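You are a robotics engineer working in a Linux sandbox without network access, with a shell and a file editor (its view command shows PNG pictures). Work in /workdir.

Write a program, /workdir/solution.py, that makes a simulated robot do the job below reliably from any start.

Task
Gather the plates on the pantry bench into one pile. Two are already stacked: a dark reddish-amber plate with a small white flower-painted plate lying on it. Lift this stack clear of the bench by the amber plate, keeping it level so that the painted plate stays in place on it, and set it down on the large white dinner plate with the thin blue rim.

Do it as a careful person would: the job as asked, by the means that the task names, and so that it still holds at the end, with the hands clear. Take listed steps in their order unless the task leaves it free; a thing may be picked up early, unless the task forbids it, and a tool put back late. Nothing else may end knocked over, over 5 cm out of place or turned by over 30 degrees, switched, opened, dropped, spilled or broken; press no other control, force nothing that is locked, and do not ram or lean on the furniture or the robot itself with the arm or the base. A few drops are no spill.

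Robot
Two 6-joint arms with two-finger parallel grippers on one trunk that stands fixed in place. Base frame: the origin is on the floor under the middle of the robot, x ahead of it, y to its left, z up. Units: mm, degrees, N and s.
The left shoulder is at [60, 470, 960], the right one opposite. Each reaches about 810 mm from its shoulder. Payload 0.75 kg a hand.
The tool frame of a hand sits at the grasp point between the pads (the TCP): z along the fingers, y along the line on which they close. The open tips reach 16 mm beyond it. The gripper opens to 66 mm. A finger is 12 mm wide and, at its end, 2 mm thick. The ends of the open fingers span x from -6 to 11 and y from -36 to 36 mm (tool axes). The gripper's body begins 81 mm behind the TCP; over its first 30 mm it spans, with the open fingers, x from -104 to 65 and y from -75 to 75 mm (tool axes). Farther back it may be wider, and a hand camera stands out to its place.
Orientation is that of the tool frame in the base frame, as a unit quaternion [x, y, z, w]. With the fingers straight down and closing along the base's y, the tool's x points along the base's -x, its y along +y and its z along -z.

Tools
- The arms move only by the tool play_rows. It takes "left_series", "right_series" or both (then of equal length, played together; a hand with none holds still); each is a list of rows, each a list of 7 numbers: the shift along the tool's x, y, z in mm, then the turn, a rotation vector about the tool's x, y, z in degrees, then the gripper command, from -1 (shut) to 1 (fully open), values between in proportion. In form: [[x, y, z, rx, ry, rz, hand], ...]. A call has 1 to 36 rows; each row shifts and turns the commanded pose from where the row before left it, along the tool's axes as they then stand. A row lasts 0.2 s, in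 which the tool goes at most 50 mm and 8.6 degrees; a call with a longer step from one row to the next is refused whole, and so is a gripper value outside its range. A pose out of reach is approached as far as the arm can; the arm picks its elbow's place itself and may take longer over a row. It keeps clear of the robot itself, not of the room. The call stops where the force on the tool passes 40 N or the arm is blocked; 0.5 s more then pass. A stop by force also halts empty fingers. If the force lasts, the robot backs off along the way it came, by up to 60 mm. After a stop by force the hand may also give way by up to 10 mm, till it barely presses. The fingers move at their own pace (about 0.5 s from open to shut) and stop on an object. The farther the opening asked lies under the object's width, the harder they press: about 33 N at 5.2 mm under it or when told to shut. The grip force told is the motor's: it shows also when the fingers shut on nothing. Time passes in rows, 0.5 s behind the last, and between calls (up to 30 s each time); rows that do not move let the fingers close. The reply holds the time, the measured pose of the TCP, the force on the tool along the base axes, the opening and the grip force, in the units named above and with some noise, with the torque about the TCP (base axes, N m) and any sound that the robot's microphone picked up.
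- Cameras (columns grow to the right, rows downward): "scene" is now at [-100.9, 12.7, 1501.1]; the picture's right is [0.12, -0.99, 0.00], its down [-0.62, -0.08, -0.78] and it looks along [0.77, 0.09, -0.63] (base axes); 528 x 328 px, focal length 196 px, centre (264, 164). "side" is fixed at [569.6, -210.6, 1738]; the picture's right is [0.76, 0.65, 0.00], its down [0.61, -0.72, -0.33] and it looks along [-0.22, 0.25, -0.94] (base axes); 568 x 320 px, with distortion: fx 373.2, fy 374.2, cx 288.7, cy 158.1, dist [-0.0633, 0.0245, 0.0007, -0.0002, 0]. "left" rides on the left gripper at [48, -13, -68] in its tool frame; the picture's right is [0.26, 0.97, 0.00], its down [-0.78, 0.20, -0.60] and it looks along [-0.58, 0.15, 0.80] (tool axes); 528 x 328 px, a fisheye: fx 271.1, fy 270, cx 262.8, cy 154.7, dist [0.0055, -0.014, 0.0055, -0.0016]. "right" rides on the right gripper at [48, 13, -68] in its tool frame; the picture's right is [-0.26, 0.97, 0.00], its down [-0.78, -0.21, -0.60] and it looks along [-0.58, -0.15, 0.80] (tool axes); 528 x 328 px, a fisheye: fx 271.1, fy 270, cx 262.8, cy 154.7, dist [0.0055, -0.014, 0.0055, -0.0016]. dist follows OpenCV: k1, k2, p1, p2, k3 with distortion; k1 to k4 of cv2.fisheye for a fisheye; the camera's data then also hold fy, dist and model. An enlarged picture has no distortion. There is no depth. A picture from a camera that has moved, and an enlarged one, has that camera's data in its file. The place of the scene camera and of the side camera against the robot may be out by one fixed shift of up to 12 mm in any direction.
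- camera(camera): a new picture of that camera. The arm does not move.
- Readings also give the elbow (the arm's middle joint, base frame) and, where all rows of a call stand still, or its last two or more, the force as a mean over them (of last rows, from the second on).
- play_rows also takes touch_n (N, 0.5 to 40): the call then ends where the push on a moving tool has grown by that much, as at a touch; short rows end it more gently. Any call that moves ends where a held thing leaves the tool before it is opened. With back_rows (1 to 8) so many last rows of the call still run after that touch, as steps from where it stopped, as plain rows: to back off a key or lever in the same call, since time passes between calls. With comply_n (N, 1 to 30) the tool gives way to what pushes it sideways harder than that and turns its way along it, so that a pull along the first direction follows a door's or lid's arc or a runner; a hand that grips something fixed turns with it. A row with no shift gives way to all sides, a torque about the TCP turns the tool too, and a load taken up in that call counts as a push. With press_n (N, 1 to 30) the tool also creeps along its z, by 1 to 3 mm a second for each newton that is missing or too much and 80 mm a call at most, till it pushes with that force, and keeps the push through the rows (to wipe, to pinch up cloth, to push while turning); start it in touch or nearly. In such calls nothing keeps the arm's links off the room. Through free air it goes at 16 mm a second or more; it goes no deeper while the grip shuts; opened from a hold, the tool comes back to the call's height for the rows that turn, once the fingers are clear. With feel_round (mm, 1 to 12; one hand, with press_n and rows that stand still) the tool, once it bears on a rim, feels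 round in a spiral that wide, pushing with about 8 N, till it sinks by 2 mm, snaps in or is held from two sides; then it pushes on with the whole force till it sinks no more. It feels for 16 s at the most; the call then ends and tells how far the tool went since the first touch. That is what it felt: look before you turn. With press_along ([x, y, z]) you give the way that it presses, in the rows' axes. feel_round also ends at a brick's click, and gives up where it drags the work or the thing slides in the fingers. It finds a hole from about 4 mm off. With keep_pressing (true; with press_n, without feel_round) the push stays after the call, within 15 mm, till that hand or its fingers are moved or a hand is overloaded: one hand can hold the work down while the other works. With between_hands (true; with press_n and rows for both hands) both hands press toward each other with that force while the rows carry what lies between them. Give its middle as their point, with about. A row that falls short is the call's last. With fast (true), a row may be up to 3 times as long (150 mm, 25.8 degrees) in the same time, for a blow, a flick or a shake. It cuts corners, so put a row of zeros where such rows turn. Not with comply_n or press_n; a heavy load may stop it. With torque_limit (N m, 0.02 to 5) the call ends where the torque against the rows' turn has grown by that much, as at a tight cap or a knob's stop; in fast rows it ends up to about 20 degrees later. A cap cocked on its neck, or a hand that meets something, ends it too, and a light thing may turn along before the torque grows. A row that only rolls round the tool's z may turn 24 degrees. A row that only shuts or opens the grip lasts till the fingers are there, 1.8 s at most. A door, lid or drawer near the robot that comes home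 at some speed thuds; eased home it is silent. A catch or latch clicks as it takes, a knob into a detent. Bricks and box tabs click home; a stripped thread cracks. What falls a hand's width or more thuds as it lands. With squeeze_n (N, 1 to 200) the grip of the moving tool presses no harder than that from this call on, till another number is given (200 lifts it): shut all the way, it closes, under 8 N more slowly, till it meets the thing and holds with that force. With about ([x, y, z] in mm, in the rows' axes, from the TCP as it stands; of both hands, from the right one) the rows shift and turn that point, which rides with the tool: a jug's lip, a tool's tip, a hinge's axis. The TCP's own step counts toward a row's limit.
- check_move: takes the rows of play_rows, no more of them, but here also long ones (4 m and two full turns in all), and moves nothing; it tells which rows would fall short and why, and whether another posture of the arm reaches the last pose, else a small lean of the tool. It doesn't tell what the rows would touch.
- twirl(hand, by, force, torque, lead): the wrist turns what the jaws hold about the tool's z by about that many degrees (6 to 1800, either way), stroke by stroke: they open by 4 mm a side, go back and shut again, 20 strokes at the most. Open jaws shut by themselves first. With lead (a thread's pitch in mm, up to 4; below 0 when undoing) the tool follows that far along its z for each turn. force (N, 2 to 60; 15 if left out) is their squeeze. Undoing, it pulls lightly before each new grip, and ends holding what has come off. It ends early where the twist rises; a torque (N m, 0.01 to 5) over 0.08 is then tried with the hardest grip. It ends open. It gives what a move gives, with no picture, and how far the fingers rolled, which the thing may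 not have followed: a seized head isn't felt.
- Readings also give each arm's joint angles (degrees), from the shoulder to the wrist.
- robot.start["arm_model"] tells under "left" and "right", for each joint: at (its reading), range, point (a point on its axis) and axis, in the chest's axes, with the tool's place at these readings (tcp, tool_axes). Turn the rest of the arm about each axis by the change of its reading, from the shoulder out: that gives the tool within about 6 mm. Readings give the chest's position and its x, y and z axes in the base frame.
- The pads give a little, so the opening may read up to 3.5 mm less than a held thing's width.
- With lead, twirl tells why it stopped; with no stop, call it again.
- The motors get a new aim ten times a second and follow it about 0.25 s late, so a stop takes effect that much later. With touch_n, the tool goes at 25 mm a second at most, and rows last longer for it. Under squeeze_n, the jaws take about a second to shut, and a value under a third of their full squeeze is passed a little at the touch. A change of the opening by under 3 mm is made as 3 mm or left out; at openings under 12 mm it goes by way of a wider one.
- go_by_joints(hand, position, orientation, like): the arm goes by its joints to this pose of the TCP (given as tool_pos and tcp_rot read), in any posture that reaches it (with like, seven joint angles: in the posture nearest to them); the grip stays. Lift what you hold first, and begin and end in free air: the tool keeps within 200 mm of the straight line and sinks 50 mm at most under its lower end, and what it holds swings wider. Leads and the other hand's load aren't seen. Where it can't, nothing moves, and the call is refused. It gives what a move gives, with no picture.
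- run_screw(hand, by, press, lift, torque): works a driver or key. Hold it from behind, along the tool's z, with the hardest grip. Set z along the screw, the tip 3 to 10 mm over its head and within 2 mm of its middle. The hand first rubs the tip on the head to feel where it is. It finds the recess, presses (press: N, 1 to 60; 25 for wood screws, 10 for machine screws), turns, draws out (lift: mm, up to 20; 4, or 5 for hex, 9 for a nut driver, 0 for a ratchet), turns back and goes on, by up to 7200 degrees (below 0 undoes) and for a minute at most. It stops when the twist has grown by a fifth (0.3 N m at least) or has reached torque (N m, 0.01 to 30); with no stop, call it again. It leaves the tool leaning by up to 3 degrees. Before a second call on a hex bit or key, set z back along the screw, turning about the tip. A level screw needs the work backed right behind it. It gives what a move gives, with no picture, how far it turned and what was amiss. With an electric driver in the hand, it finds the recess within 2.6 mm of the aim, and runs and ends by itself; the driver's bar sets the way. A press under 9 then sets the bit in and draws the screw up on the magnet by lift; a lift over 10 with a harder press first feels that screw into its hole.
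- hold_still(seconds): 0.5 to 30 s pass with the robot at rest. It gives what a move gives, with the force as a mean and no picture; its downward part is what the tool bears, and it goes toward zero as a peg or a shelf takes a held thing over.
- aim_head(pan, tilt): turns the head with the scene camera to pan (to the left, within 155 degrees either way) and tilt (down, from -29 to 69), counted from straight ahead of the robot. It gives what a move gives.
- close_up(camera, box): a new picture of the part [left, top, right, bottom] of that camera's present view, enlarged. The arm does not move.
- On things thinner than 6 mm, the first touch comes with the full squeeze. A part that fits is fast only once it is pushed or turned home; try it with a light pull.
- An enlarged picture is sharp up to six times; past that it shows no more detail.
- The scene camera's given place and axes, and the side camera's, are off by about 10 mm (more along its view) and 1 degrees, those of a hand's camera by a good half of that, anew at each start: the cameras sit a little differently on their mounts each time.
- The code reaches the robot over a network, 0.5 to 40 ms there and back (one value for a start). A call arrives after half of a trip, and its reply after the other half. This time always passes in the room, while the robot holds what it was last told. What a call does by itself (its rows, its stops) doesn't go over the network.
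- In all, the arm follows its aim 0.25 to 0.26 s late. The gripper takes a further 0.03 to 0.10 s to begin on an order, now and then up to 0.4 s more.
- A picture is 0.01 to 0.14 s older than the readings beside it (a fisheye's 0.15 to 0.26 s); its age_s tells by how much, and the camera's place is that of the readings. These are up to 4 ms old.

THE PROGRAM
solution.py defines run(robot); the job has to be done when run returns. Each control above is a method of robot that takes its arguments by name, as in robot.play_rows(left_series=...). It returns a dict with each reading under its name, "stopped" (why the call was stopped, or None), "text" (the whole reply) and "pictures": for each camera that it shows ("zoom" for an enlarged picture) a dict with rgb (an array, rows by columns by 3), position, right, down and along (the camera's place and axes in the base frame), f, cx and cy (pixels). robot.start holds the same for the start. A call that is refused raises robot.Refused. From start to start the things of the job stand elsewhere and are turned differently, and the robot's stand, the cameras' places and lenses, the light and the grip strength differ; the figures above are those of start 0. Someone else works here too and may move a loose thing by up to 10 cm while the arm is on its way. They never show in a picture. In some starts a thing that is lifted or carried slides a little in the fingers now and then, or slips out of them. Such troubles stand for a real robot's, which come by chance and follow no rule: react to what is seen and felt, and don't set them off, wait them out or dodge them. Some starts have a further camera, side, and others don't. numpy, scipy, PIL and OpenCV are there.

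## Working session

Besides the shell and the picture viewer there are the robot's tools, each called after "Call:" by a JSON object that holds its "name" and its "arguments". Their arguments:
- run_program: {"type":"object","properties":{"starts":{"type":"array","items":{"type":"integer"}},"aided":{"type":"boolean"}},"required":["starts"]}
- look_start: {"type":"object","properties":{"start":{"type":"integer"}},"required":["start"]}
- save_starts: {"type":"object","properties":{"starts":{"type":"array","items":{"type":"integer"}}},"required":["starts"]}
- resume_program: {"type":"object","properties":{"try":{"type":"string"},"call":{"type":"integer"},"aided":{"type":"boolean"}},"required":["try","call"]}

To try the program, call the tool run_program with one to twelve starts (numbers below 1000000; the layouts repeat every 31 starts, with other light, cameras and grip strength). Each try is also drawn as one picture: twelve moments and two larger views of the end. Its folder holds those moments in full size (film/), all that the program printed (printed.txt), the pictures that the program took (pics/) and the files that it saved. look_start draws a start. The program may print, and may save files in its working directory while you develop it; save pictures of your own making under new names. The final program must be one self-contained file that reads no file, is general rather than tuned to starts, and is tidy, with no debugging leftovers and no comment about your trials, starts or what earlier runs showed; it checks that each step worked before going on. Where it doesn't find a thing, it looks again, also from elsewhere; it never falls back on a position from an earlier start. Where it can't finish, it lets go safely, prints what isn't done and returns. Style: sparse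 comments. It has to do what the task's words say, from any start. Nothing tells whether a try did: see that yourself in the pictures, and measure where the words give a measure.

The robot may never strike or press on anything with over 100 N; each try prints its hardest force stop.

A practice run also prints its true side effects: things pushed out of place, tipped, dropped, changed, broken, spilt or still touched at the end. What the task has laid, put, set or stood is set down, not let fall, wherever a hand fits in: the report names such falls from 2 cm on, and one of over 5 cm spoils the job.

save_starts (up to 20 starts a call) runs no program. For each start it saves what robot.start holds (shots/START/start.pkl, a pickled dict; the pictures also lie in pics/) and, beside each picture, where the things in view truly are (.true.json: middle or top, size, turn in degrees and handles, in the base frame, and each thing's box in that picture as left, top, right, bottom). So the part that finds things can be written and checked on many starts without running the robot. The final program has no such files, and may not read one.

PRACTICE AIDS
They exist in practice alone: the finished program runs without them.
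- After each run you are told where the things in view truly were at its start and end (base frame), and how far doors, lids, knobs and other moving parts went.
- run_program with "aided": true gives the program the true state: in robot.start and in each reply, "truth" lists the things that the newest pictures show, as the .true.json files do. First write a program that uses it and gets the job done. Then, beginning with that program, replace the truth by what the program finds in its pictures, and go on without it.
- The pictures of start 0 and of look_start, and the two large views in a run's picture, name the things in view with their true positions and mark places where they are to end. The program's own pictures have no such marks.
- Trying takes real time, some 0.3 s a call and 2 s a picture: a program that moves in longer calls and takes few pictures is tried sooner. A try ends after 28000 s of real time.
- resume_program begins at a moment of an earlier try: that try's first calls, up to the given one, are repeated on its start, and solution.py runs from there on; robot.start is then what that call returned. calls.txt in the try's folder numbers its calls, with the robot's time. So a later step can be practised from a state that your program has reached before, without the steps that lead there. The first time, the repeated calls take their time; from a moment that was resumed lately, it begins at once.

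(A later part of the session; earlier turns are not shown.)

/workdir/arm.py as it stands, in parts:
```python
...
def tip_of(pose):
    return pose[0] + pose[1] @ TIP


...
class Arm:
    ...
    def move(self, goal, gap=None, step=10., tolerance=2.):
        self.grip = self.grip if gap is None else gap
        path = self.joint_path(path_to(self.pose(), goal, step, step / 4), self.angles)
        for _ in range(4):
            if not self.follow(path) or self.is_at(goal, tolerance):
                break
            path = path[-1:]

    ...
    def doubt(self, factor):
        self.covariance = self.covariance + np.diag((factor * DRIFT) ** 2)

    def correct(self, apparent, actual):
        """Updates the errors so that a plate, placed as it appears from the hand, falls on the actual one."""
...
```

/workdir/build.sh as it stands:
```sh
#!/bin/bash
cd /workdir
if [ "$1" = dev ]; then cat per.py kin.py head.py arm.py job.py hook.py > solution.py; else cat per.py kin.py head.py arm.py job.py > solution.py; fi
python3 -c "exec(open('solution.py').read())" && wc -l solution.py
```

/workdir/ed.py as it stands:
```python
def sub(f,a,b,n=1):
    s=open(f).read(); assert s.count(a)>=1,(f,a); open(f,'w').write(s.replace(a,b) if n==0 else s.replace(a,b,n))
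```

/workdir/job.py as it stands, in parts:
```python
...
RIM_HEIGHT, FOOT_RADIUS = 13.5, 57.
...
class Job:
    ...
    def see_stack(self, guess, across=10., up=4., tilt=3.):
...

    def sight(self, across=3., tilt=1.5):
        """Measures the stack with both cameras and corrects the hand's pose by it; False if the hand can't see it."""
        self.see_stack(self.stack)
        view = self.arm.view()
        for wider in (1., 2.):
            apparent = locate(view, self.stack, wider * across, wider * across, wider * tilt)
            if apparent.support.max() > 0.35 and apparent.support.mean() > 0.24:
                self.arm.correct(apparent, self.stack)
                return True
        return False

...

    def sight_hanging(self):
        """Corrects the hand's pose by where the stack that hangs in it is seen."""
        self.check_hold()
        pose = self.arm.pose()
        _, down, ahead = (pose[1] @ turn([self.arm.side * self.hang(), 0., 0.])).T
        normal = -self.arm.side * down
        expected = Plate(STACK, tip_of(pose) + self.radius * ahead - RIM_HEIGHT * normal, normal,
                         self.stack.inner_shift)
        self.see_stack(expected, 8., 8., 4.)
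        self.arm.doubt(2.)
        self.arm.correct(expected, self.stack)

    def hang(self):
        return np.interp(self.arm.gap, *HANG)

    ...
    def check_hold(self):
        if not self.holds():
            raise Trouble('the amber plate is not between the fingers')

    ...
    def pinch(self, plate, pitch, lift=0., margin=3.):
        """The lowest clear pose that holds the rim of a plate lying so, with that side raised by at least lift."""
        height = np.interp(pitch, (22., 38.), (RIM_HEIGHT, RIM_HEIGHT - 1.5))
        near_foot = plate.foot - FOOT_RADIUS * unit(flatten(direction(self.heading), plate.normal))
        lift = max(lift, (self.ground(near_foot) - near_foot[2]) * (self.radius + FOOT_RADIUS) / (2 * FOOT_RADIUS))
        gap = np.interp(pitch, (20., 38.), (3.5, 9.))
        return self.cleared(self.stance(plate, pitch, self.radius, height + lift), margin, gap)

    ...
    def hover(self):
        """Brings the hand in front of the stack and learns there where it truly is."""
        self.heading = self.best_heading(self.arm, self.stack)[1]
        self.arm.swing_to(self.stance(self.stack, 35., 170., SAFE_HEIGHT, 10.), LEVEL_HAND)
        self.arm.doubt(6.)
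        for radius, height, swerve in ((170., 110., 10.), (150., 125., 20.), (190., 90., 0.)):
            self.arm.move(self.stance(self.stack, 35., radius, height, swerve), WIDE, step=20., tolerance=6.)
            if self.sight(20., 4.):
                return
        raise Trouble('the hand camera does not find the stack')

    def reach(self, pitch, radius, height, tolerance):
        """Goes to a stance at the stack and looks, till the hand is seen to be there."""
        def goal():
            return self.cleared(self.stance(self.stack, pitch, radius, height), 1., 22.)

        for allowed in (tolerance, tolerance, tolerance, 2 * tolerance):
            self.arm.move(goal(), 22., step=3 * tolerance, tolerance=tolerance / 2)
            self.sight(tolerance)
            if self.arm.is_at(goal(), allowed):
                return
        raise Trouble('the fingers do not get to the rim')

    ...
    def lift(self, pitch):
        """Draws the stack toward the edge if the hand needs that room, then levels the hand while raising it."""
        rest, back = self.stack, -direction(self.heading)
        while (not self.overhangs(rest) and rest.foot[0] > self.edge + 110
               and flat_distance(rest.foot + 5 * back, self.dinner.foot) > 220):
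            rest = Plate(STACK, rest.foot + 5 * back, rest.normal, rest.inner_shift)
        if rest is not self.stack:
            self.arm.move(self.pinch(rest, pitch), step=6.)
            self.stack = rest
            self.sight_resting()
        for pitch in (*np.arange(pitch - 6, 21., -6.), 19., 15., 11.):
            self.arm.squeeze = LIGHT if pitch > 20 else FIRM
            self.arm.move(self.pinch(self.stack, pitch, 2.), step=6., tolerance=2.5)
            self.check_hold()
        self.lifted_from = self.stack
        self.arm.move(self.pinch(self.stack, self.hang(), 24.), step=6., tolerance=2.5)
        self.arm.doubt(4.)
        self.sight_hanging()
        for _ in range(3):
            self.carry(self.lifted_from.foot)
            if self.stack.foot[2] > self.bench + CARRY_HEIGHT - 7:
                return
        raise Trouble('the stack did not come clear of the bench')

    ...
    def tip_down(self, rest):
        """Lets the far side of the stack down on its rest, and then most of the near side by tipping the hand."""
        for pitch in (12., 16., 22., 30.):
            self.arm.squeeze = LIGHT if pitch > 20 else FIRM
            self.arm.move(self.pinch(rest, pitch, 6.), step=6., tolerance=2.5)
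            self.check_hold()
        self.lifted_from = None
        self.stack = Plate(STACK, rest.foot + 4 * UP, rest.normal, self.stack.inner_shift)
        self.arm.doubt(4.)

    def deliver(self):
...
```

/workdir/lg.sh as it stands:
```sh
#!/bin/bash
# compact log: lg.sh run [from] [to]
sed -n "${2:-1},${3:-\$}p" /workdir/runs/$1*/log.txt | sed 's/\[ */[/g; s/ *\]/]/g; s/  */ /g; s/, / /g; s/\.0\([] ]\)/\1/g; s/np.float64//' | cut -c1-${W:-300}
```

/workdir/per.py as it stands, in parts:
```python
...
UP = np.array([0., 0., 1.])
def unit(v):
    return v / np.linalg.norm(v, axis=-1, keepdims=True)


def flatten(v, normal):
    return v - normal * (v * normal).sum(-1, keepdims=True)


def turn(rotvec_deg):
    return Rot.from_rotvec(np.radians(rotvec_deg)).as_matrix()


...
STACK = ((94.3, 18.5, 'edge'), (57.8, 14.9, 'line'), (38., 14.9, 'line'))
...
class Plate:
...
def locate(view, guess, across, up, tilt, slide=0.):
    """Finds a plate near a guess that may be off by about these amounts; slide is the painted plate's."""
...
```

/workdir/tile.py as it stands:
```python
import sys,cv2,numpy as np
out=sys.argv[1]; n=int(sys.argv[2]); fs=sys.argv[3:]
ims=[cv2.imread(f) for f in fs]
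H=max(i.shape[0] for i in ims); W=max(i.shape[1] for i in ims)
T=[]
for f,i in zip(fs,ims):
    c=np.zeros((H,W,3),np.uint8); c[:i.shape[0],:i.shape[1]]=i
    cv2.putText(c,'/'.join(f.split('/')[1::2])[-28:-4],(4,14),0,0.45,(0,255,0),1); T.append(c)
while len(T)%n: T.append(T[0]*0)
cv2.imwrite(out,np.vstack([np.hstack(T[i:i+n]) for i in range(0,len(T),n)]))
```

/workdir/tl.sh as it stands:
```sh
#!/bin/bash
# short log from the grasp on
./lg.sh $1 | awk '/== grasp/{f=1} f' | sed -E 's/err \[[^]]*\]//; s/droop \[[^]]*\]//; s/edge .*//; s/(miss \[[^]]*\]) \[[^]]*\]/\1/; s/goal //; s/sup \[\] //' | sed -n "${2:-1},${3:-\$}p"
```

```bash
cd /workdir && ./tl.sh 012_start16 1 24; for s in 2 5 7 15 19; do echo $s; ./tl.sh 012_start$s | grep -E "T\[[^]]*\] ([6-9]|1[0-9]) |blind|unseen" | cut -c1-170; done
```

```text
== grasp 39 heading 0 
 44 move x3 [327. 13. 897.7] p39 miss [1.7 0.3 0.1] gap 10 F [3.2 -5.7 -1.4 14.4]  T[435 8 891] 0 880 D[444 251] P0
 47 LOOK r77.3 h12.3 p38.7 fix [0.3 -1.6 -0.1] [0.1 0. -0.] sup [0.33 0.39 0.76] [0.85 0.84 0.78] stack [402.9 11.2 885.] [0.2 -0.2] [-0.1 0.1]  T[435 8 891] 0 880 D[444 251] P0
 50 move x3 [325.6 11.2 899.7] p33 miss [1.5 1.2 -0.4] gap 7.5 F [0.4 -2 0 19.9]  T[433 7 892] 1 878 D[444 251] P0
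 53 move x3 [325.6 11.2 900.3] p27 miss [1.5 1.2 1.4] gap 6.2 F [0.5 -4.3 -0.5 17]  T[434 7 891] 0 880 D[444 251] P1
 54 move x1 [325.6 11.2 900.7] p19 miss [0.4 -0.1 -1.2] gap 4.2 F [0.3 -0.1 -1.2 32.2]  T[434 8 892] 1 878 D[444 251] P0
 55 move x1 [325.6 11.2 901.5] p15 miss [0.8 -1.6 1.5] gap 4 F [-2.2 11.4 -0.1 32]  T[434 9 891] 0 880 D[444 251] P0
 59 move x4 [325.6 11.2 906.3] p11 miss [0.5 -1.2 5.] gap 4 F [-0.5 4.5 -6.2 31.6]  T[434 8 895] 3 877 D[444 251] P0
 61 move x2 [325.7 11.1 922.7] p11 miss [-0.2 -0.2 -0.5] gap 4 F [-0.1 -2 -6.8 31.7]  T[435 6 918] 3 900 D[444 251] P0
 62 LOOK r77.4 h13.5 p10.4 fix [0.2 -1.9 -2.4] [2.7 -0. 1.5] [0.92 1 1] stack [404. 9.6 911.1] [-2.8 -1.4] [-0.1 0.1]  T[435 6 918] 3 900 D[444 251] P0
 65 move x3 [325.6 11.2 936.1] p10 miss [-0.4 -0.4 0.2] gap 4 F [0.1 -1.9 -6.1 32.3]  T[435 9 930] 0 918 D[444 251] P0
 66 LOOK r77.4 h13.5 p10.4 fix [-0.3 -0.4 0.4] [0.3 0. -0.1] [0.9 1 1] stack [403. 11.5 923.1] [-0.2 0.2] [-0.1 0.1]  T[435 9 930] 0 918 D[444 251] P0
== lift None heading 0 
 69 move x2 [320.5 92. 936.2] p10 miss [-0.5 0. -0.7] gap 4 F [0.9 -2.6 -5.8 32.2]  T[427 92 929] 0 917 D[444 251] P0
 70 LOOK r77.4 h13.5 p10.4 fix [-3. 1.9 -1.2] [-0.1 -0.5 -0.] [0.85 1 1] stack [395.2 94.8 922.4] [-0.1 0.2] [-0.1 0.1]  T[427 92 929] 0 917 D[444 251] P0
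 72 move x2 [315.3 172.8 936.2] p10 miss [-0.1 0.5 0.8] gap 4 F [1.4 -6 -8.3 32.4]  T[424 172 928] 0 916 D[444 251] P0
 73 LOOK r77.4 h13.5 p10.4 fix [-0.7 2. -1.5] [0.2 -0.5 0.] [0.83 1 1] stack [392.1 175.4 920.9] [-0.3 -0.3] [-0.1 0.]  T[424 172 928] 0 916 D[444 251] P0
 75 move x2 [310.2 253.7 936.1] p10 miss [0.7 -0.9 1.4] gap 4 F [-3.5 1.9 -10.7 32.1]  T[418 253 928] 1 915 D[444 251] P0
 76 LOOK r77.4 h13.5 p10.4 fix [-0.4 1.6 -0.5] [0.3 -0.4 -0.1] [0.82 1 1] stack [386.5 256.4 921.2] [-0.4 -0.7] [-0.1 0.1]  T[418 253 928] 1 915 D[444 251] P0
 79 move x2 [310.2 253.6 922.1] p10 miss [-0.2 0.4 0.9] gap 4 F [0.1 2.4 -2.7 32]  T[420 250 915] 0 903 D[444 251] P1
 80 LOOK r77.4 h13.5 p10.4 fix [1. 0.2 -1.1] [0.2 -0.5 -0.1] [0.78 1 1] stack [389. 253.9 907.2] [-0.5 0.1] [-0.1 0.3]  T[420 250 915] 0 903 D[444 251] P1
 81 move x1 [310.2 253.6 916.8] p12 miss [-0.7 0.9 -1.6] gap 4 F [-0.7 -4.7 -5.9 31.7]  T[418 249 911] 1 898 D[444 251] P0
 82 move x1 [310.2 253.6 915.8] p16 miss [-0. 0.8 -0.5] gap 4 F [2.9 -8.8 -7.8 31.8]  T[416 247 903] 6 882 D[444 251] P0
 84 move x2 [310.2 253.6 914.6] p22 miss [0.4 1. 0.] gap 4.5 F [-2.3 -1.1 -2.9 14.3]  T[415 245 902] 7 880 D[444 251] P0
2
 66 move x1 [334.7 271.5 904.6] p16 miss [0.1 -0.7 -0.2] gap 4.6 F [0.9 2.2 -2.8 22.1]  T[402 277 902] 6 880 D[428 276] P1
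 69 move x1 [334.7 271.5 901.6] p30 miss [-0.3 0.9 -1.7] gap 5.8 F [-3.7 -1.6 -0.5 11.6]  T[402 275 901] 6 880 D[428 276] P1
 72 LOOK r73.6 h12.6 p25.3 fix [-2. -3.8 1.] [-1.2 0. -0.9] sup [0.26 0.14 0.68] [0.68 0.92 1] stack [405.2 270.9 884.2] [6. 0.] [0.3 -0.1]  T[402 275 901] 6 881 D[428 27
 61 move x1 [320.8 115.7 908.3] p16 miss [-1.9 0.9 -0.9] gap 4.3 F [0.6 4.7 -4.4 23.6]  T[394 157 903] 6 881 D[416 167] P0
 64 move x3 [320.8 115.7 906.7] p22 miss [-0.3 -0. -2.4] gap 4.1 F [1.5 2.6 -4.4 13.1]  T[391 159 903] 8 878 D[416 167] P0
 67 move x3 [320.8 115.7 905.4] p30 miss [1. -0.5 -0.3] gap 5.4 F [-0.3 -1.2 -0.7 14.3]  T[390 159 903] 8 879 D[416 167] P0
 hand blind
 72 move x2 [315.2 117.5 906.5] p38 miss [0.7 -0.5 1.7] gap 7.3 F [-1.2 -11.3 -3.3 14.1]  T[386 161 905] 10 877 D[416 167] P1
 76 move x4 [324.3 120.3 903.3] p38 miss [-0.9 0.6 -1.6] gap 7.3 F [-2.5 -10.4 -2 14.4]  T[397 163 904] 9 877 D[416 167] P1
 77 move x1 [333.4 123.1 901.1] p38 miss [1.3 -1. 0.5] gap 8.1 F [3 16.1 2.4 12.7]  T[405 168 903] 8 879 D[417 167] P1
 78 move x1 [342.5 125.8 898.7] p38 miss [0.1 0.8 1.9] gap 8.6 F [-1.9 -3.9 -1.3 14.3]  T[416 169 903] 6 881 D[417 167] P1
 hand blind
 87 move x1 [330.9 119.7 905.1] p38 miss [2.5 -0.4 -1.5] gap 15.9 F [-0.6 1.9 -3.7 0.5]  T[409 166 902] 7 879 D[417 167] P2
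5
 78 move x1 [284.4 240.2 915.] p12 miss [-0.7 -1.6 -0.5] gap 6.2 F [0.9 3.4 -6.1 20.5]  T[364 236 901] 6 880 D[387 232] P1
7
 65 move x1 [283. 263.9 909.9] p16 miss [-0.3 1.3 0.] gap 4.2 F [0 -4.5 -12.3 26.7]  T[375 252 902] 6 881 D[399 253] P1
 67 move x2 [283. 263.9 908.4] p22 miss [-0.1 0.5 -1.3] gap 3.9 F [-1 4.7 -1.6 11.6]  T[374 251 902] 7 878 D[399 253] P1
 69 move x2 [283. 263.9 907.] p30 miss [-0.6 1.1 0.3] gap 5 F [0.9 -4.8 -0.3 14.1]  T[375 250 901] 6 879 D[399 253] P1
 72 LOOK r76.3 h14.4 p23.9 fix [-1.9 -2.9 4.5] [0.1 0.5 0.2] sup [0.3 0.18 0.64] [0.73 0.97 1] stack [356.1 260.7 889.3] [5.8 -0.] [0.2 -0.1]  T[375 250 901] 6 879 D[399 
15
 73 move x2 [376.6 227.4 909.7] p22 miss [-0. 0.1 -2.3] gap 3.8 F [0.9 1.4 -2.5 12.5]  T[449 238 902] 7 878 D[475 240] P0
 75 move x2 [376.6 227.4 908.7] p30 miss [0.8 -0.5 0.5] gap 5.5 F [-2.7 3.1 -4.2 13]  T[448 238 901] 6 879 D[475 240] P0
 78 LOOK r77.6 h14.5 p25.4 fix [-2.3 -5.4 4.4] [-0.9 0.5 -0.4] sup [0.32 0.2 0.76] [0.69 0.84 1] stack [449.3 225.3 890.5] [5.9 -0.3] [0.1 -0.]  T[448 238 901] 6 879 D[47
 80 move x2 [371.7 225.3 909.8] p38 miss [-0.1 0.2 -1.8] gap 7 F [2 1 -0.9 13.9]  T[448 240 901] 6 879 D[475 240] P0
19
 65 move x1 [356.7 51.8 916.3] p22 miss [-0.2 -0.5 -2.3] gap 4.3 F [2.5 14.2 -1.7 11.6]  T[437 53 902] 7 879 D[466 53] P0
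 66 move x1 [356.7 51.8 915.6] p30 miss [-0.3 -0.4 -1.1] gap 5.7 F [3.4 13.7 -0.7 13.2]  T[437 53 902] 6 879 D[466 53] P0
 69 LOOK r81.2 h14.9 p25.3 fix [-2.4 3.2 1.2] [1.7 0.1 -0.6] sup [0.29 0.13 0.62] [0.82 0.85 0.75] stack [433.7 52.3 894.6] [6.3 0.4] [0.2 0.]  T[437 53 902] 6 879 D[466 
 73 move x4 [352.5 52.3 914.7] p38 miss [0.1 0.1 -3.6] gap 7 F [0.8 -2.2 0.5 13.3]  T[435 51 902] 7 880 D[466 53] P1
```

```bash
cd /workdir && a=($(ls runs/012_start22/pics/*right.png)); b=($(ls runs/012_start4/pics/*right.png)); python3 tile.py v/t.png 2 ${a[-2]} ${a[-1]} ${b[-2]} ${b[-1]}; echo ${a[-2]} ${a[-1]}; ./lg.sh 012_start22 | grep LOOK | head -5 | cut -c1-120;  ./lg.sh 012_start22 | grep "== grasp"
```

```text
runs/012_start22/pics/084_right.png runs/012_start22/pics/098_right.png
 15 LOOK r185.8 h104.4 p36.5 fix [-14.6 -20.1 -7.1] [1.6 -3.3 0.3] sup [0.57 0.48 0.62] [0.99 1 1] stack [392.8 -195.9 8
 20 LOOK r133.2 h53.2 p34.8 fix [2.4 -0.8 -1.5] [-0. -0.4 0.1] sup [0.46 0.5 0.64] [0.92 1 1] stack [392.9 -196. 877.6] 
 25 LOOK r115.1 h29.8 p27.3 fix [-0.3 -1.1 -0.3] [0.1 0.2 -0.2] sup [0.41 0.41 0.62] [0.93 1 1] stack [392.8 -196. 877.6
 29 LOOK r113.6 h17.2 p27.4 fix [-0.5 0.3 0.7] [0. 0.1 0.] sup [0.34 0.37 0.57] [0.96 1 1] stack [392.8 -195.9 877.7] [-
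 34 LOOK r75.7 h16.2 p26.7 fix [0.5 -0.5 0.5] [-0.1 -0. -0.1] sup [0.38 0.24 0.63] [0.82 0.95 1] stack [392.9 -196. 877.
== grasp 27 heading -0 edge 264.735327995207 bench 877.6803477513943 stack [392.9 -196. 877.6] dinner [409.6 157.1 877.7] [0.98] ('right' (0.78125) [0.15 0.86 0.42 0.18 0.3 0.49])
```

View /workdir/v/t.png

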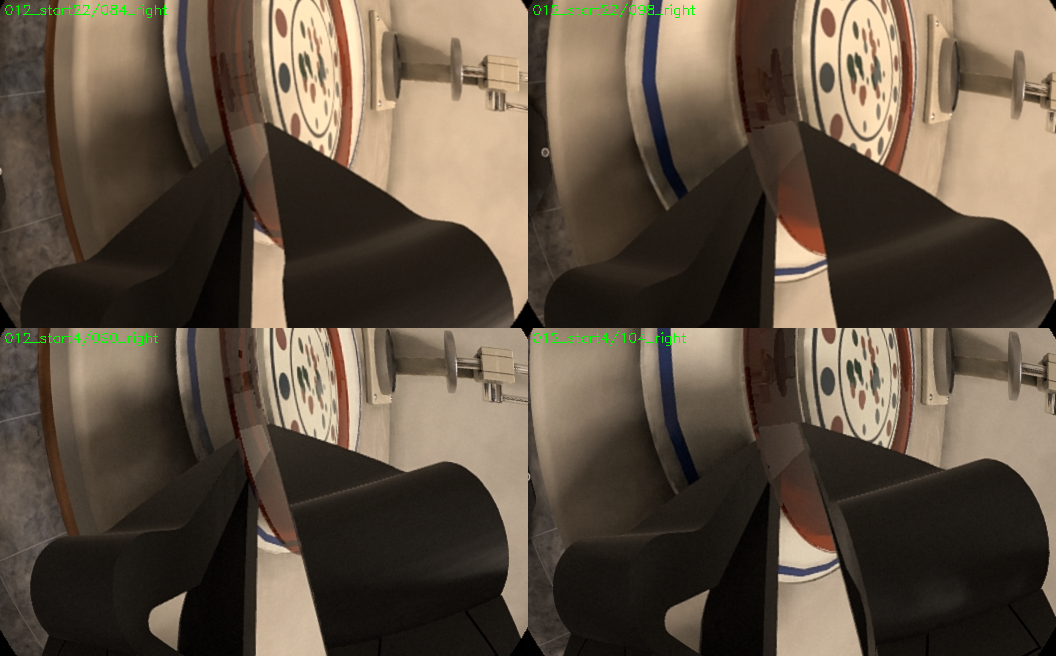

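```bash
cd /workdir && python3 - <<'EOF'
exec(open('ed.py').read())
s=open('job.py').read()
a=s.index("    def sight(self"); b=s.index("    def hang(self)")
s=s[:a]+'''    def sight(self, across, tilt=1.5):
        """Corrects the hand's pose by how its camera sees the stack; False if it doesn't see it."""
        view = self.arm.view()
        for wider in (1., 2.):
            apparent = locate(view, self.stack, wider * across, wider * across, wider * tilt)
            if apparent.support.max() > 0.35 and apparent.support.mean() > 0.24:
                self.arm.correct(apparent, self.stack)
                return True
        return False

    def pinched_stack(self, normal):
        """Where the stack would be in the fingers if it lay at this slant."""
        pose = self.arm.pose()
        foot = tip_of(pose) + self.radius * unit(flatten(pose[1][:, 2], normal)) - RIM_HEIGHT * normal
        return Plate(STACK, foot, normal, self.stack.inner_shift)

    def sight_held(self, hanging=True):
        """Corrects the hand's pose by where the stack in it is seen; only a hanging one tells of its turn."""
        self.check_hold()
        side = self.arm.side
        normal = -side * (self.arm.pose()[1] @ turn([side * self.hang(), 0., 0.]))[:, 1] if hanging else self.stack.normal
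        self.see_stack(self.pinched_stack(normal), 8., 8., 4.)
        self.arm.doubt(2.)
        self.arm.correct(self.pinched_stack(normal if hanging else self.stack.normal), self.stack)

    def sight_resting(self):
        """Looks with both cameras at a pinched stack that rests on its far side; it may have slid in the fingers."""
        self.sight_held(hanging=False)
        self.arm.doubt(3.)
        if self.sight(4., 3.):
            self.radius = np.linalg.norm(flatten(self.stack.foot - tip_of(self.arm.pose()), self.stack.normal))

'''+s[b:]
s=s.replace('sight_hanging','sight_held')
open('job.py','w').write(s)
sub('job.py',"""            if self.sight(20., 4.):
""","""            self.see_stack(self.stack)
            if self.sight(20., 4.):
""")
sub('job.py',"""            self.sight(tolerance)
""","""            self.see_stack(self.stack)
            self.sight(tolerance)
""")
sub('job.py',"""            self.arm.move(self.pinch(rest, pitch, 6.), step=6., tolerance=2.5)
            self.check_hold()
        self.lifted_from = None
        self.stack = Plate(STACK, rest.foot + 4 * UP, rest.normal, self.stack.inner_shift)
        self.arm.doubt(4.)
""","""            self.arm.move(self.pinch(rest, pitch, 6.), step=6., tolerance=2.5)
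            if pitch in (16., 22.):
                self.sight_held(hanging=False)
        self.lifted_from = None
""")
sub('job.py',"""            self.stack = rest
            self.sight_resting()
        for pitch""","""            self.sight_resting()
        for pitch""")
sub('job.py',"""            self.stack = rest
            self.sight_resting()
            if self.see""","""            self.sight_resting()
            if self.see""")
EOF
./build.sh dev
```

```text
962 solution.py
```

Call:
{"name": "run_program", "arguments": {"starts": [53,35,40,45,49,54,59,60], "aided": true}}

```text
start 53: the program ran to its end; ended at 126 s after 97 calls; force stops 0; side effects: none; picture: runs/013_start53/film.png
truly, at the start (base frame, mm): amber dessert plate middle [400.0, -186.0, 891.0], turned 90.0 degrees; dinner plate middle [416.0, 167.0, 892.0], turned -8.0 degrees; painted plate middle [400.0, -186.0, 891.0], turned 90.0 degrees; coffee mill crank middle [593.0, -300.0, 1022.0], turned to 0.0 degrees (shut 0.0, open 360.0); beaker of coffee beans middle [420.0, -496.0, 923.0], turned -90.0 degrees; clay wine jug middle [400.0, 481.0, 945.0], turned -90.0 degrees; lid middle [400.0, -600.0, 1004.0], turned -90.0 degrees
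truly, at the end (base frame, mm): amber dessert plate middle [411.0, 161.0, 896.0], turned 110.0 degrees; dinner plate middle [406.0, 163.0, 892.0], turned -8.0 degrees; lid middle [400.0, -600.0, 1004.0], turned -90.0 degrees; clay wine jug middle [400.0, 481.0, 945.0], turned -90.0 degrees; beaker of coffee beans middle [420.0, -496.0, 923.0], turned -90.0 degrees; screw jar of lentils middle [400.0, -600.0, 944.0], turned -90.0 degrees; coffee mill crank middle [593.0, -300.0, 1022.0], turned to 0.0 degrees (shut 0.0, open 360.0); lid middle [400.0, -750.0, 1004.0], turned -90.0 degrees; meat mincer crank middle [593.0, 550.0, 1022.0], turned to 0.0 degrees (shut 0.0, open 360.0); screw jar of chickpeas middle [400.0, -750.0, 944.0], turned -90.0 degrees; painted plate middle [411.0, 161.0, 896.0], turned 110.0 degrees; steel oil can middle [400.0, 733.0, 943.0], turned -90.0 degrees; wine cask tap middle [60.0, 725.0, 912.0], turned to 0.0 degrees (shut 0.0, open 90.0)
truly, parts that move: coffee mill crank turns from 0 (shut) to 360 (open) degrees: 0 at the start, 0 to 0 on the way, 0 at the end; meat mincer crank turns from 0 (shut) to 360 (open) degrees: 0 at the start, 0 to 0 on the way, 0 at the end; wine cask tap turns from 0 (shut) to 90 (open) degrees: 0 at the start, 0 to 0 on the way, 0 at the end; burger press ram slides from 0 (shut) to 85 (open) mm: 0 at the start, 0 to 0 on the way, 0 at the end
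The stack lies on the dinner plate.
{'tilt': 7, 'calls': 97, 'top': 915.0, 't': 123.8, 'seen_tilt': 5.7}

start 35: the program ran to its end; ended at 125 s after 100 calls; force stops 0; side effects: none; picture: runs/013_start35/film.png
truly, at the start (base frame, mm): amber dessert plate middle [450.0, -155.0, 891.0], turned 90.0 degrees; dinner plate middle [474.0, 147.0, 892.0], turned 176.0 degrees; lid middle [450.0, -750.0, 1004.0], turned -90.0 degrees; screw jar of chickpeas middle [450.0, -750.0, 944.0], turned -90.0 degrees; lid middle [450.0, -600.0, 1004.0], turned -90.0 degrees; screw jar of lentils middle [450.0, -600.0, 944.0], turned -90.0 degrees; lid middle [450.0, -900.0, 1004.0], turned -90.0 degrees; screw jar of rice middle [450.0, -900.0, 944.0], turned -90.0 degrees; beaker of coffee beans middle [470.0, -465.0, 923.0], turned -90.0 degrees; scale needle middle [714.0, -750.0, 985.0], turned to 0.0 degrees (shut -20.0, open 320.0); painted plate middle [450.0, -155.0, 891.0], turned 90.0 degrees; clay wine jug middle [450.0, 481.0, 945.0], turned -90.0 degrees
truly, at the end (base frame, mm): amber dessert plate middle [473.0, 145.0, 896.0], turned 110.0 degrees; dinner plate middle [474.0, 147.0, 892.0], turned 176.0 degrees; clay wine jug middle [450.0, 481.0, 945.0], turned -90.0 degrees; lid middle [450.0, -600.0, 1004.0], turned -90.0 degrees; beaker of coffee beans middle [470.0, -465.0, 923.0], turned -90.0 degrees; screw jar of lentils middle [450.0, -600.0, 944.0], turned -90.0 degrees; lid middle [450.0, -750.0, 1004.0], turned -90.0 degrees; meat mincer crank middle [643.0, 550.0, 1022.0], turned to 0.0 degrees (shut 0.0, open 360.0); coffee mill crank middle [643.0, -300.0, 1022.0], turned to 0.0 degrees (shut 0.0, open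 360.0); painted plate middle [473.0, 145.0, 896.0], turned 110.0 degrees; screw jar of chickpeas middle [450.0, -750.0, 944.0], turned -90.0 degrees; wine cask tap middle [110.0, 725.0, 912.0], turned to 0.0 degrees (shut 0.0, open 90.0); steel oil can middle [450.0, 733.0, 943.0], turned -90.0 degrees
truly, parts that move: scale needle turns from -20 (shut) to 320 (open) degrees: 0 at the start, 0 to 0 on the way, 0 at the end; meat mincer crank turns from 0 (shut) to 360 (open) degrees: 0 at the start, 0 to 0 on the way, 0 at the end; wine cask tap turns from 0 (shut) to 90 (open) degrees: 0 at the start, 0 to 0 on the way, 0 at the end; coffee mill crank turns from 0 (shut) to 360 (open) degrees: 0 at the start, 0 to 0 on the way, 0 at the end; burger press ram slides from 0 (shut) to 85 (open) mm: 0 at the start, 0 to 0 on the way, 0 at the end
The stack lies on the dinner plate.
{'tilt': 8, 'calls': 100, 'top': 920.0, 't': 123.6, 'seen_tilt': 7.0}

start 40: the program ran to its end; ended at 133 s after 105 calls; force stops 0; side effects: none; picture: runs/013_start40/film.png
truly, at the start (base frame, mm): amber dessert plate middle [447.0, -90.0, 891.0], turned 90.0 degrees; dinner plate middle [422.0, 140.0, 892.0], turned -2.0 degrees; lid middle [400.0, -650.0, 1004.0], turned -90.0 degrees; lid middle [400.0, -800.0, 1004.0], turned -90.0 degrees; screw jar of lentils middle [400.0, -650.0, 944.0], turned -90.0 degrees; screw jar of chickpeas middle [400.0, -800.0, 944.0], turned -90.0 degrees; lid middle [400.0, -950.0, 1004.0], turned -90.0 degrees; screw jar of rice middle [400.0, -950.0, 944.0], turned -90.0 degrees; painted plate middle [447.0, -90.0, 891.0], turned 90.0 degrees; clay wine jug middle [400.0, 432.0, 945.0], turned -90.0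 degrees; scale needle middle [664.0, -800.0, 985.0], turned to 0.0 degrees (shut -20.0, open 320.0); beaker of coffee beans middle [467.0, -400.0, 923.0], turned -90.0 degrees; burger press ram middle [730.0, 150.0, 1045.0], slid to 0.0 (shut 0.0, open 85.0); scale pan middle [730.0, -800.0, 1132.0], slid to 0.0 (shut -1.0, open 21.0); coffee mill crank middle [593.0, -350.0, 1022.0], turned to 0.0 degrees (shut 0.0, open 360.0); meat mincer crank middle [593.0, 500.0, 1022.0], turned to 0.0 degrees (shut 0.0, open 360.0)
truly, at the end (base frame, mm): amber dessert plate middle [421.0, 140.0, 896.0], turned 101.0 degrees; dinner plate middle [422.0, 140.0, 892.0], turned -2.0 degrees; clay wine jug middle [400.0, 432.0, 945.0], turned -90.0 degrees; lid middle [400.0, -650.0, 1004.0], turned -90.0 degrees; beaker of coffee beans middle [467.0, -400.0, 923.0], turned -90.0 degrees; screw jar of lentils middle [400.0, -650.0, 944.0], turned -90.0 degrees; meat mincer crank middle [593.0, 500.0, 1022.0], turned to 0.0 degrees (shut 0.0, open 360.0); coffee mill crank middle [593.0, -350.0, 1022.0], turned to 0.0 degrees (shut 0.0, open 360.0); steel oil can middle [400.0, 684.0, 943.0], turned -90.0 degrees; wine cask tap middle [60.0, 675.0, 912.0], turned to 0.0 degrees (shut 0.0, open 90.0); lid middle [400.0, -800.0, 1004.0], turned -90.0 degrees; painted plate middle [422.0, 140.0, 896.0], turned 101.0 degrees
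truly, parts that move: scale needle turns from -20 (shut) to 320 (open) degrees: 0 at the start, 0 to 0 on the way, 0 at the end; burger press ram slides from 0 (shut) to 85 (open) mm: 0 at the start, 0 to 0 on the way, 0 at the end; scale pan slides from -1 (shut) to 21 (open) mm: 0 at the start, 0 to 0 on the way, 0 at the end; coffee mill crank turns from 0 (shut) to 360 (open) degrees: 0 at the start, 0 to 0 on the way, 0 at the end; meat mincer crank turns from 0 (shut) to 360 (open) degrees: 0 at the start, 0 to 0 on the way, 0 at the end; wine cask tap turns from 0 (shut) to 90 (open) degrees: 0 at the start, 0 to 0 on the way, 0 at the end
The stack lies on the dinner plate.
{'tilt': 8, 'calls': 105, 'top': 919.0, 't': 130.8, 'seen_tilt': 6.2}

start 45: the program ran to its end; ended at 132 s after 100 calls; force stops 0; side effects: none; picture: runs/013_start45/film.png
truly, at the start (base frame, mm): amber dessert plate middle [450.0, -152.0, 891.0], turned 90.0 degrees; dinner plate middle [488.0, 157.0, 892.0], turned 27.0 degrees; painted plate middle [450.0, -152.0, 891.0], turned 90.0 degrees; coffee mill crank middle [643.0, -250.0, 1022.0], turned to 0.0 degrees (shut 0.0, open 360.0); beaker of coffee beans middle [470.0, -462.0, 923.0], turned -90.0 degrees; lid middle [450.0, -550.0, 1004.0], turned -90.0 degrees
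truly, at the end (base frame, mm): amber dessert plate middle [482.0, 155.0, 896.0], turned 114.0 degrees; dinner plate middle [478.0, 154.0, 892.0], turned 30.0 degrees; lid middle [450.0, -550.0, 1004.0], turned -90.0 degrees; clay wine jug middle [450.0, 531.0, 945.0], turned -90.0 degrees; screw jar of lentils middle [450.0, -550.0, 944.0], turned -90.0 degrees; beaker of coffee beans middle [470.0, -462.0, 923.0], turned -90.0 degrees; lid middle [450.0, -700.0, 1004.0], turned -90.0 degrees; screw jar of chickpeas middle [450.0, -700.0, 944.0], turned -90.0 degrees; coffee mill crank middle [643.0, -250.0, 1022.0], turned to 0.0 degrees (shut 0.0, open 360.0); meat mincer crank middle [643.0, 600.0, 1022.0], turned to 0.0 degrees (shut 0.0, open 360.0); painted plate middle [482.0, 155.0, 896.0], turned 114.0 degrees
truly, parts that move: coffee mill crank turns from 0 (shut) to 360 (open) degrees: 0 at the start, 0 to 0 on the way, 0 at the end; meat mincer crank turns from 0 (shut) to 360 (open) degrees: 0 at the start, 0 to 0 on the way, 0 at the end; burger press ram slides from 0 (shut) to 85 (open) mm: 0 at the start, 0 to 0 on the way, 0 at the end
The stack lies on the dinner plate.
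{'tilt': 10, 'calls': 100, 'top': 916.0, 't': 129.9, 'seen_tilt': 9.6}

start 49: the program ran to its end; ended at 111 s after 86 calls; force stops 0; side effects: none; picture: runs/013_start49/film.png
truly, at the start (base frame, mm): amber dessert plate middle [400.0, 49.0, 891.0], turned 90.0 degrees; dinner plate middle [452.0, 309.0, 892.0], turned -2.0 degrees; clay wine jug middle [400.0, 532.0, 945.0], turned -90.0 degrees; painted plate middle [400.0, 49.0, 891.0], turned 90.0 degrees; meat mincer crank middle [593.0, 600.0, 1022.0], turned to 0.0 degrees (shut 0.0, open 360.0); beaker of coffee beans middle [420.0, -261.0, 923.0], turned -90.0 degrees; coffee mill crank middle [593.0, -250.0, 1022.0], turned to 0.0 degrees (shut 0.0, open 360.0); burger press ram middle [730.0, 250.0, 1045.0], slid to 0.0 (shut 0.0, open 85.0); steel oil can middle [400.0, 784.0, 943.0], turned -90.0 degrees
truly, at the end (base frame, mm): amber dessert plate middle [452.0, 312.0, 896.0], turned 100.0 degrees; dinner plate middle [452.0, 309.0, 892.0], turned -2.0 degrees; lid middle [400.0, -550.0, 1004.0], turned -90.0 degrees; clay wine jug middle [400.0, 532.0, 945.0], turned -90.0 degrees; screw jar of lentils middle [400.0, -550.0, 944.0], turned -90.0 degrees; lid middle [400.0, -700.0, 1004.0], turned -90.0 degrees; painted plate middle [452.0, 312.0, 896.0], turned 100.0 degrees; beaker of coffee beans middle [420.0, -261.0, 923.0], turned -90.0 degrees; screw jar of chickpeas middle [400.0, -700.0, 944.0], turned -90.0 degrees; meat mincer crank middle [593.0, 600.0, 1022.0], turned to 0.0 degrees (shut 0.0, open 360.0); coffee mill crank middle [593.0, -250.0, 1022.0], turned to 0.0 degrees (shut 0.0, open 360.0); steel oil can middle [400.0, 784.0,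 943.0], turned -90.0 degrees
truly, parts that move: meat mincer crank turns from 0 (shut) to 360 (open) degrees: 0 at the start, 0 to 0 on the way, 0 at the end; coffee mill crank turns from 0 (shut) to 360 (open) degrees: 0 at the start, 0 to 0 on the way, 0 at the end; burger press ram slides from 0 (shut) to 85 (open) mm: 0 at the start, 0 to 0 on the way, 0 at the end
The stack lies on the dinner plate.
{'tilt': 8, 'calls': 86, 'top': 919.0, 't': 108.8, 'seen_tilt': 6.8}

start 54: the program ran to its end; ended at 135 s after 103 calls; force stops 0; side effects: none; picture: runs/013_start54/film.png
truly, at the start (base frame, mm): amber dessert plate middle [400.0, -169.0, 891.0], turned 90.0 degrees; dinner plate middle [477.0, 87.0, 892.0], turned 11.0 degrees; painted plate middle [400.0, -169.0, 891.0], turned 90.0 degrees; coffee mill crank middle [593.0, -350.0, 1022.0], turned to 0.0 degrees (shut 0.0, open 360.0); beaker of coffee beans middle [420.0, -479.0, 923.0], turned -90.0 degrees; clay wine jug middle [400.0, 431.0, 945.0], turned -90.0 degrees
truly, at the end (base frame, mm): amber dessert plate middle [472.0, 88.0, 896.0], turned 92.0 degrees; dinner plate middle [467.0, 85.0, 892.0], turned 11.0 degrees; clay wine jug middle [400.0, 431.0, 945.0], turned -90.0 degrees; beaker of coffee beans middle [420.0, -479.0, 923.0], turned -90.0 degrees; lid middle [400.0, -650.0, 1004.0], turned -90.0 degrees; screw jar of lentils middle [400.0, -650.0, 944.0], turned -90.0 degrees; coffee mill crank middle [593.0, -350.0, 1022.0], turned to 0.0 degrees (shut 0.0, open 360.0); meat mincer crank middle [593.0, 500.0, 1022.0], turned to 0.0 degrees (shut 0.0, open 360.0); steel oil can middle [400.0, 683.0, 943.0], turned -90.0 degrees; lid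 middle [400.0, -800.0, 1004.0], turned -90.0 degrees; screw jar of chickpeas middle [400.0, -800.0, 944.0], turned -90.0 degrees
truly, parts that move: coffee mill crank turns from 0 (shut) to 360 (open) degrees: 0 at the start, 0 to 0 on the way, 0 at the end; meat mincer crank turns from 0 (shut) to 360 (open) degrees: 0 at the start, 0 to 0 on the way, 0 at the end; wine cask tap turns from 0 (shut) to 90 (open) degrees: 0 at the start, 0 to 0 on the way, 0 at the end; burger press ram slides from 0 (shut) to 85 (open) mm: 0 at the start, 0 to 0 on the way, 0 at the end; burger press lever turns from 0 (shut) to 100 (open) degrees: 0 at the start, 0 to 0 on the way, 0 at the end
The stack lies on the dinner plate.
{'tilt': 11, 'calls': 103, 'top': 919.0, 't': 133.2, 'seen_tilt': 10.1}

start 59: the program ran to its end; ended at 107 s after 85 calls; force stops 0; side effects: none; picture: runs/013_start59/film.png
truly, at the start (base frame, mm): amber dessert plate middle [400.0, 17.0, 891.0], turned 90.0 degrees; dinner plate middle [393.0, 255.0, 892.0], turned 6.0 degrees; painted plate middle [400.0, 17.0, 891.0], turned 90.0 degrees; clay wine jug middle [400.0, 481.0, 945.0], turned -90.0 degrees; beaker of coffee beans middle [420.0, -293.0, 923.0], turned -90.0 degrees; meat mincer crank middle [593.0, 550.0, 1022.0], turned to 0.0 degrees (shut 0.0, open 360.0); coffee mill crank middle [593.0, -300.0, 1022.0], turned to 0.0 degrees (shut 0.0, open 360.0); burger press ram middle [730.0, 200.0, 1045.0], slid to 0.0 (shut 0.0, open 85.0)
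truly, at the end (base frame, mm): amber dessert plate middle [396.0, 254.0, 896.0], turned 96.0 degrees; dinner plate middle [393.0, 255.0, 892.0], turned 6.0 degrees; clay wine jug middle [400.0, 481.0, 945.0], turned -90.0 degrees; lid middle [400.0, -600.0, 1004.0], turned -90.0 degrees; screw jar of lentils middle [400.0, -600.0, 944.0], turned -90.0 degrees; beaker of coffee beans middle [420.0, -293.0, 923.0], turned -90.0 degrees; painted plate middle [395.0, 254.0, 896.0], turned 95.0 degrees; meat mincer crank middle [593.0, 550.0, 1022.0], turned to 0.0 degrees (shut 0.0, open 360.0); lid middle [400.0, -750.0, 1004.0], turned -90.0 degrees; coffee mill crank middle [593.0, -300.0, 1022.0], turned to 0.0 degrees (shut 0.0, open 360.0); steel oil can middle [400.0, 733.0, 943.0], turned -90.0 degrees; screw jar of chickpeas middle [400.0, -750.0, 944.0], turned -90.0 degrees
truly, parts that move: meat mincer crank turns from 0 (shut) to 360 (open) degrees: 0 at the start, 0 to 0 on the way, 0 at the end; coffee mill crank turns from 0 (shut) to 360 (open) degrees: 0 at the start, 0 to 0 on the way, 0 at the end; burger press ram slides from 0 (shut) to 85 (open) mm: 0 at the start, 0 to 0 on the way, 0 at the end; wine cask tap turns from 0 (shut) to 90 (open) degrees: 0 at the start, 0 to 0 on the way, 0 at the end
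The stack lies on the dinner plate.
{'tilt': 8, 'calls': 85, 'top': 917.0, 't': 104.9, 'seen_tilt': 6.3}

start 60: the program ran to its end; ended at 121 s after 96 calls; force stops 0; side effects: none; picture: runs/013_start60/film.png
truly, at the start (base frame, mm): amber dessert plate middle [400.0, -172.0, 891.0], turned 90.0 degrees; dinner plate middle [457.0, 198.0, 892.0], turned -93.0 degrees; painted plate middle [400.0, -172.0, 891.0], turned 90.0 degrees; clay wine jug middle [400.0, 482.0, 945.0], turned -90.0 degrees; coffee mill crank middle [593.0, -300.0, 1022.0], turned to 0.0 degrees (shut 0.0, open 360.0); burger press ram middle [730.0, 200.0, 1045.0], slid to 0.0 (shut 0.0, open 85.0); beaker of coffee beans middle [420.0, -482.0, 923.0], turned -90.0 degrees
truly, at the end (base frame, mm): amber dessert plate middle [457.0, 197.0, 896.0], turned 122.0 degrees; dinner plate middle [457.0, 198.0, 892.0], turned -93.0 degrees; lid middle [400.0, -600.0, 1004.0], turned -90.0 degrees; clay wine jug middle [400.0, 482.0, 945.0], turned -90.0 degrees; beaker of coffee beans middle [420.0, -482.0, 923.0], turned -90.0 degrees; screw jar of lentils middle [400.0, -600.0, 944.0], turned -90.0 degrees; meat mincer crank middle [593.0, 550.0, 1022.0], turned to 0.0 degrees (shut 0.0, open 360.0); lid middle [400.0, -750.0, 1004.0], turned -90.0 degrees; coffee mill crank middle [593.0, -300.0, 1022.0], turned to 0.0 degrees (shut 0.0, open 360.0); painted plate middle [458.0, 197.0, 896.0], turned 122.0 degrees; screw jar of chickpeas middle [400.0, -750.0, 944.0], turned -90.0 degrees; steel oil can middle [400.0, 734.0, 943.0], turned -90.0 degrees; wine cask tap middle [60.0, 725.0, 912.0], turned to 0.0 degrees (shut 0.0, open 90.0)
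truly, parts that move: coffee mill crank turns from 0 (shut) to 360 (open) degrees: 0 at the start, 0 to 0 on the way, 0 at the end; burger press ram slides from 0 (shut) to 85 (open) mm: 0 at the start, 0 to 0 on the way, 0 at the end; meat mincer crank turns from 0 (shut) to 360 (open) degrees: 0 at the start, 0 to 0 on the way, 0 at the end; wine cask tap turns from 0 (shut) to 90 (open) degrees: 0 at the start, 0 to 0 on the way, 0 at the end
The stack lies on the dinner plate.
{'tilt': 7, 'calls': 96, 'top': 936.0, 't': 119.3, 'seen_tilt': 5.9}
```

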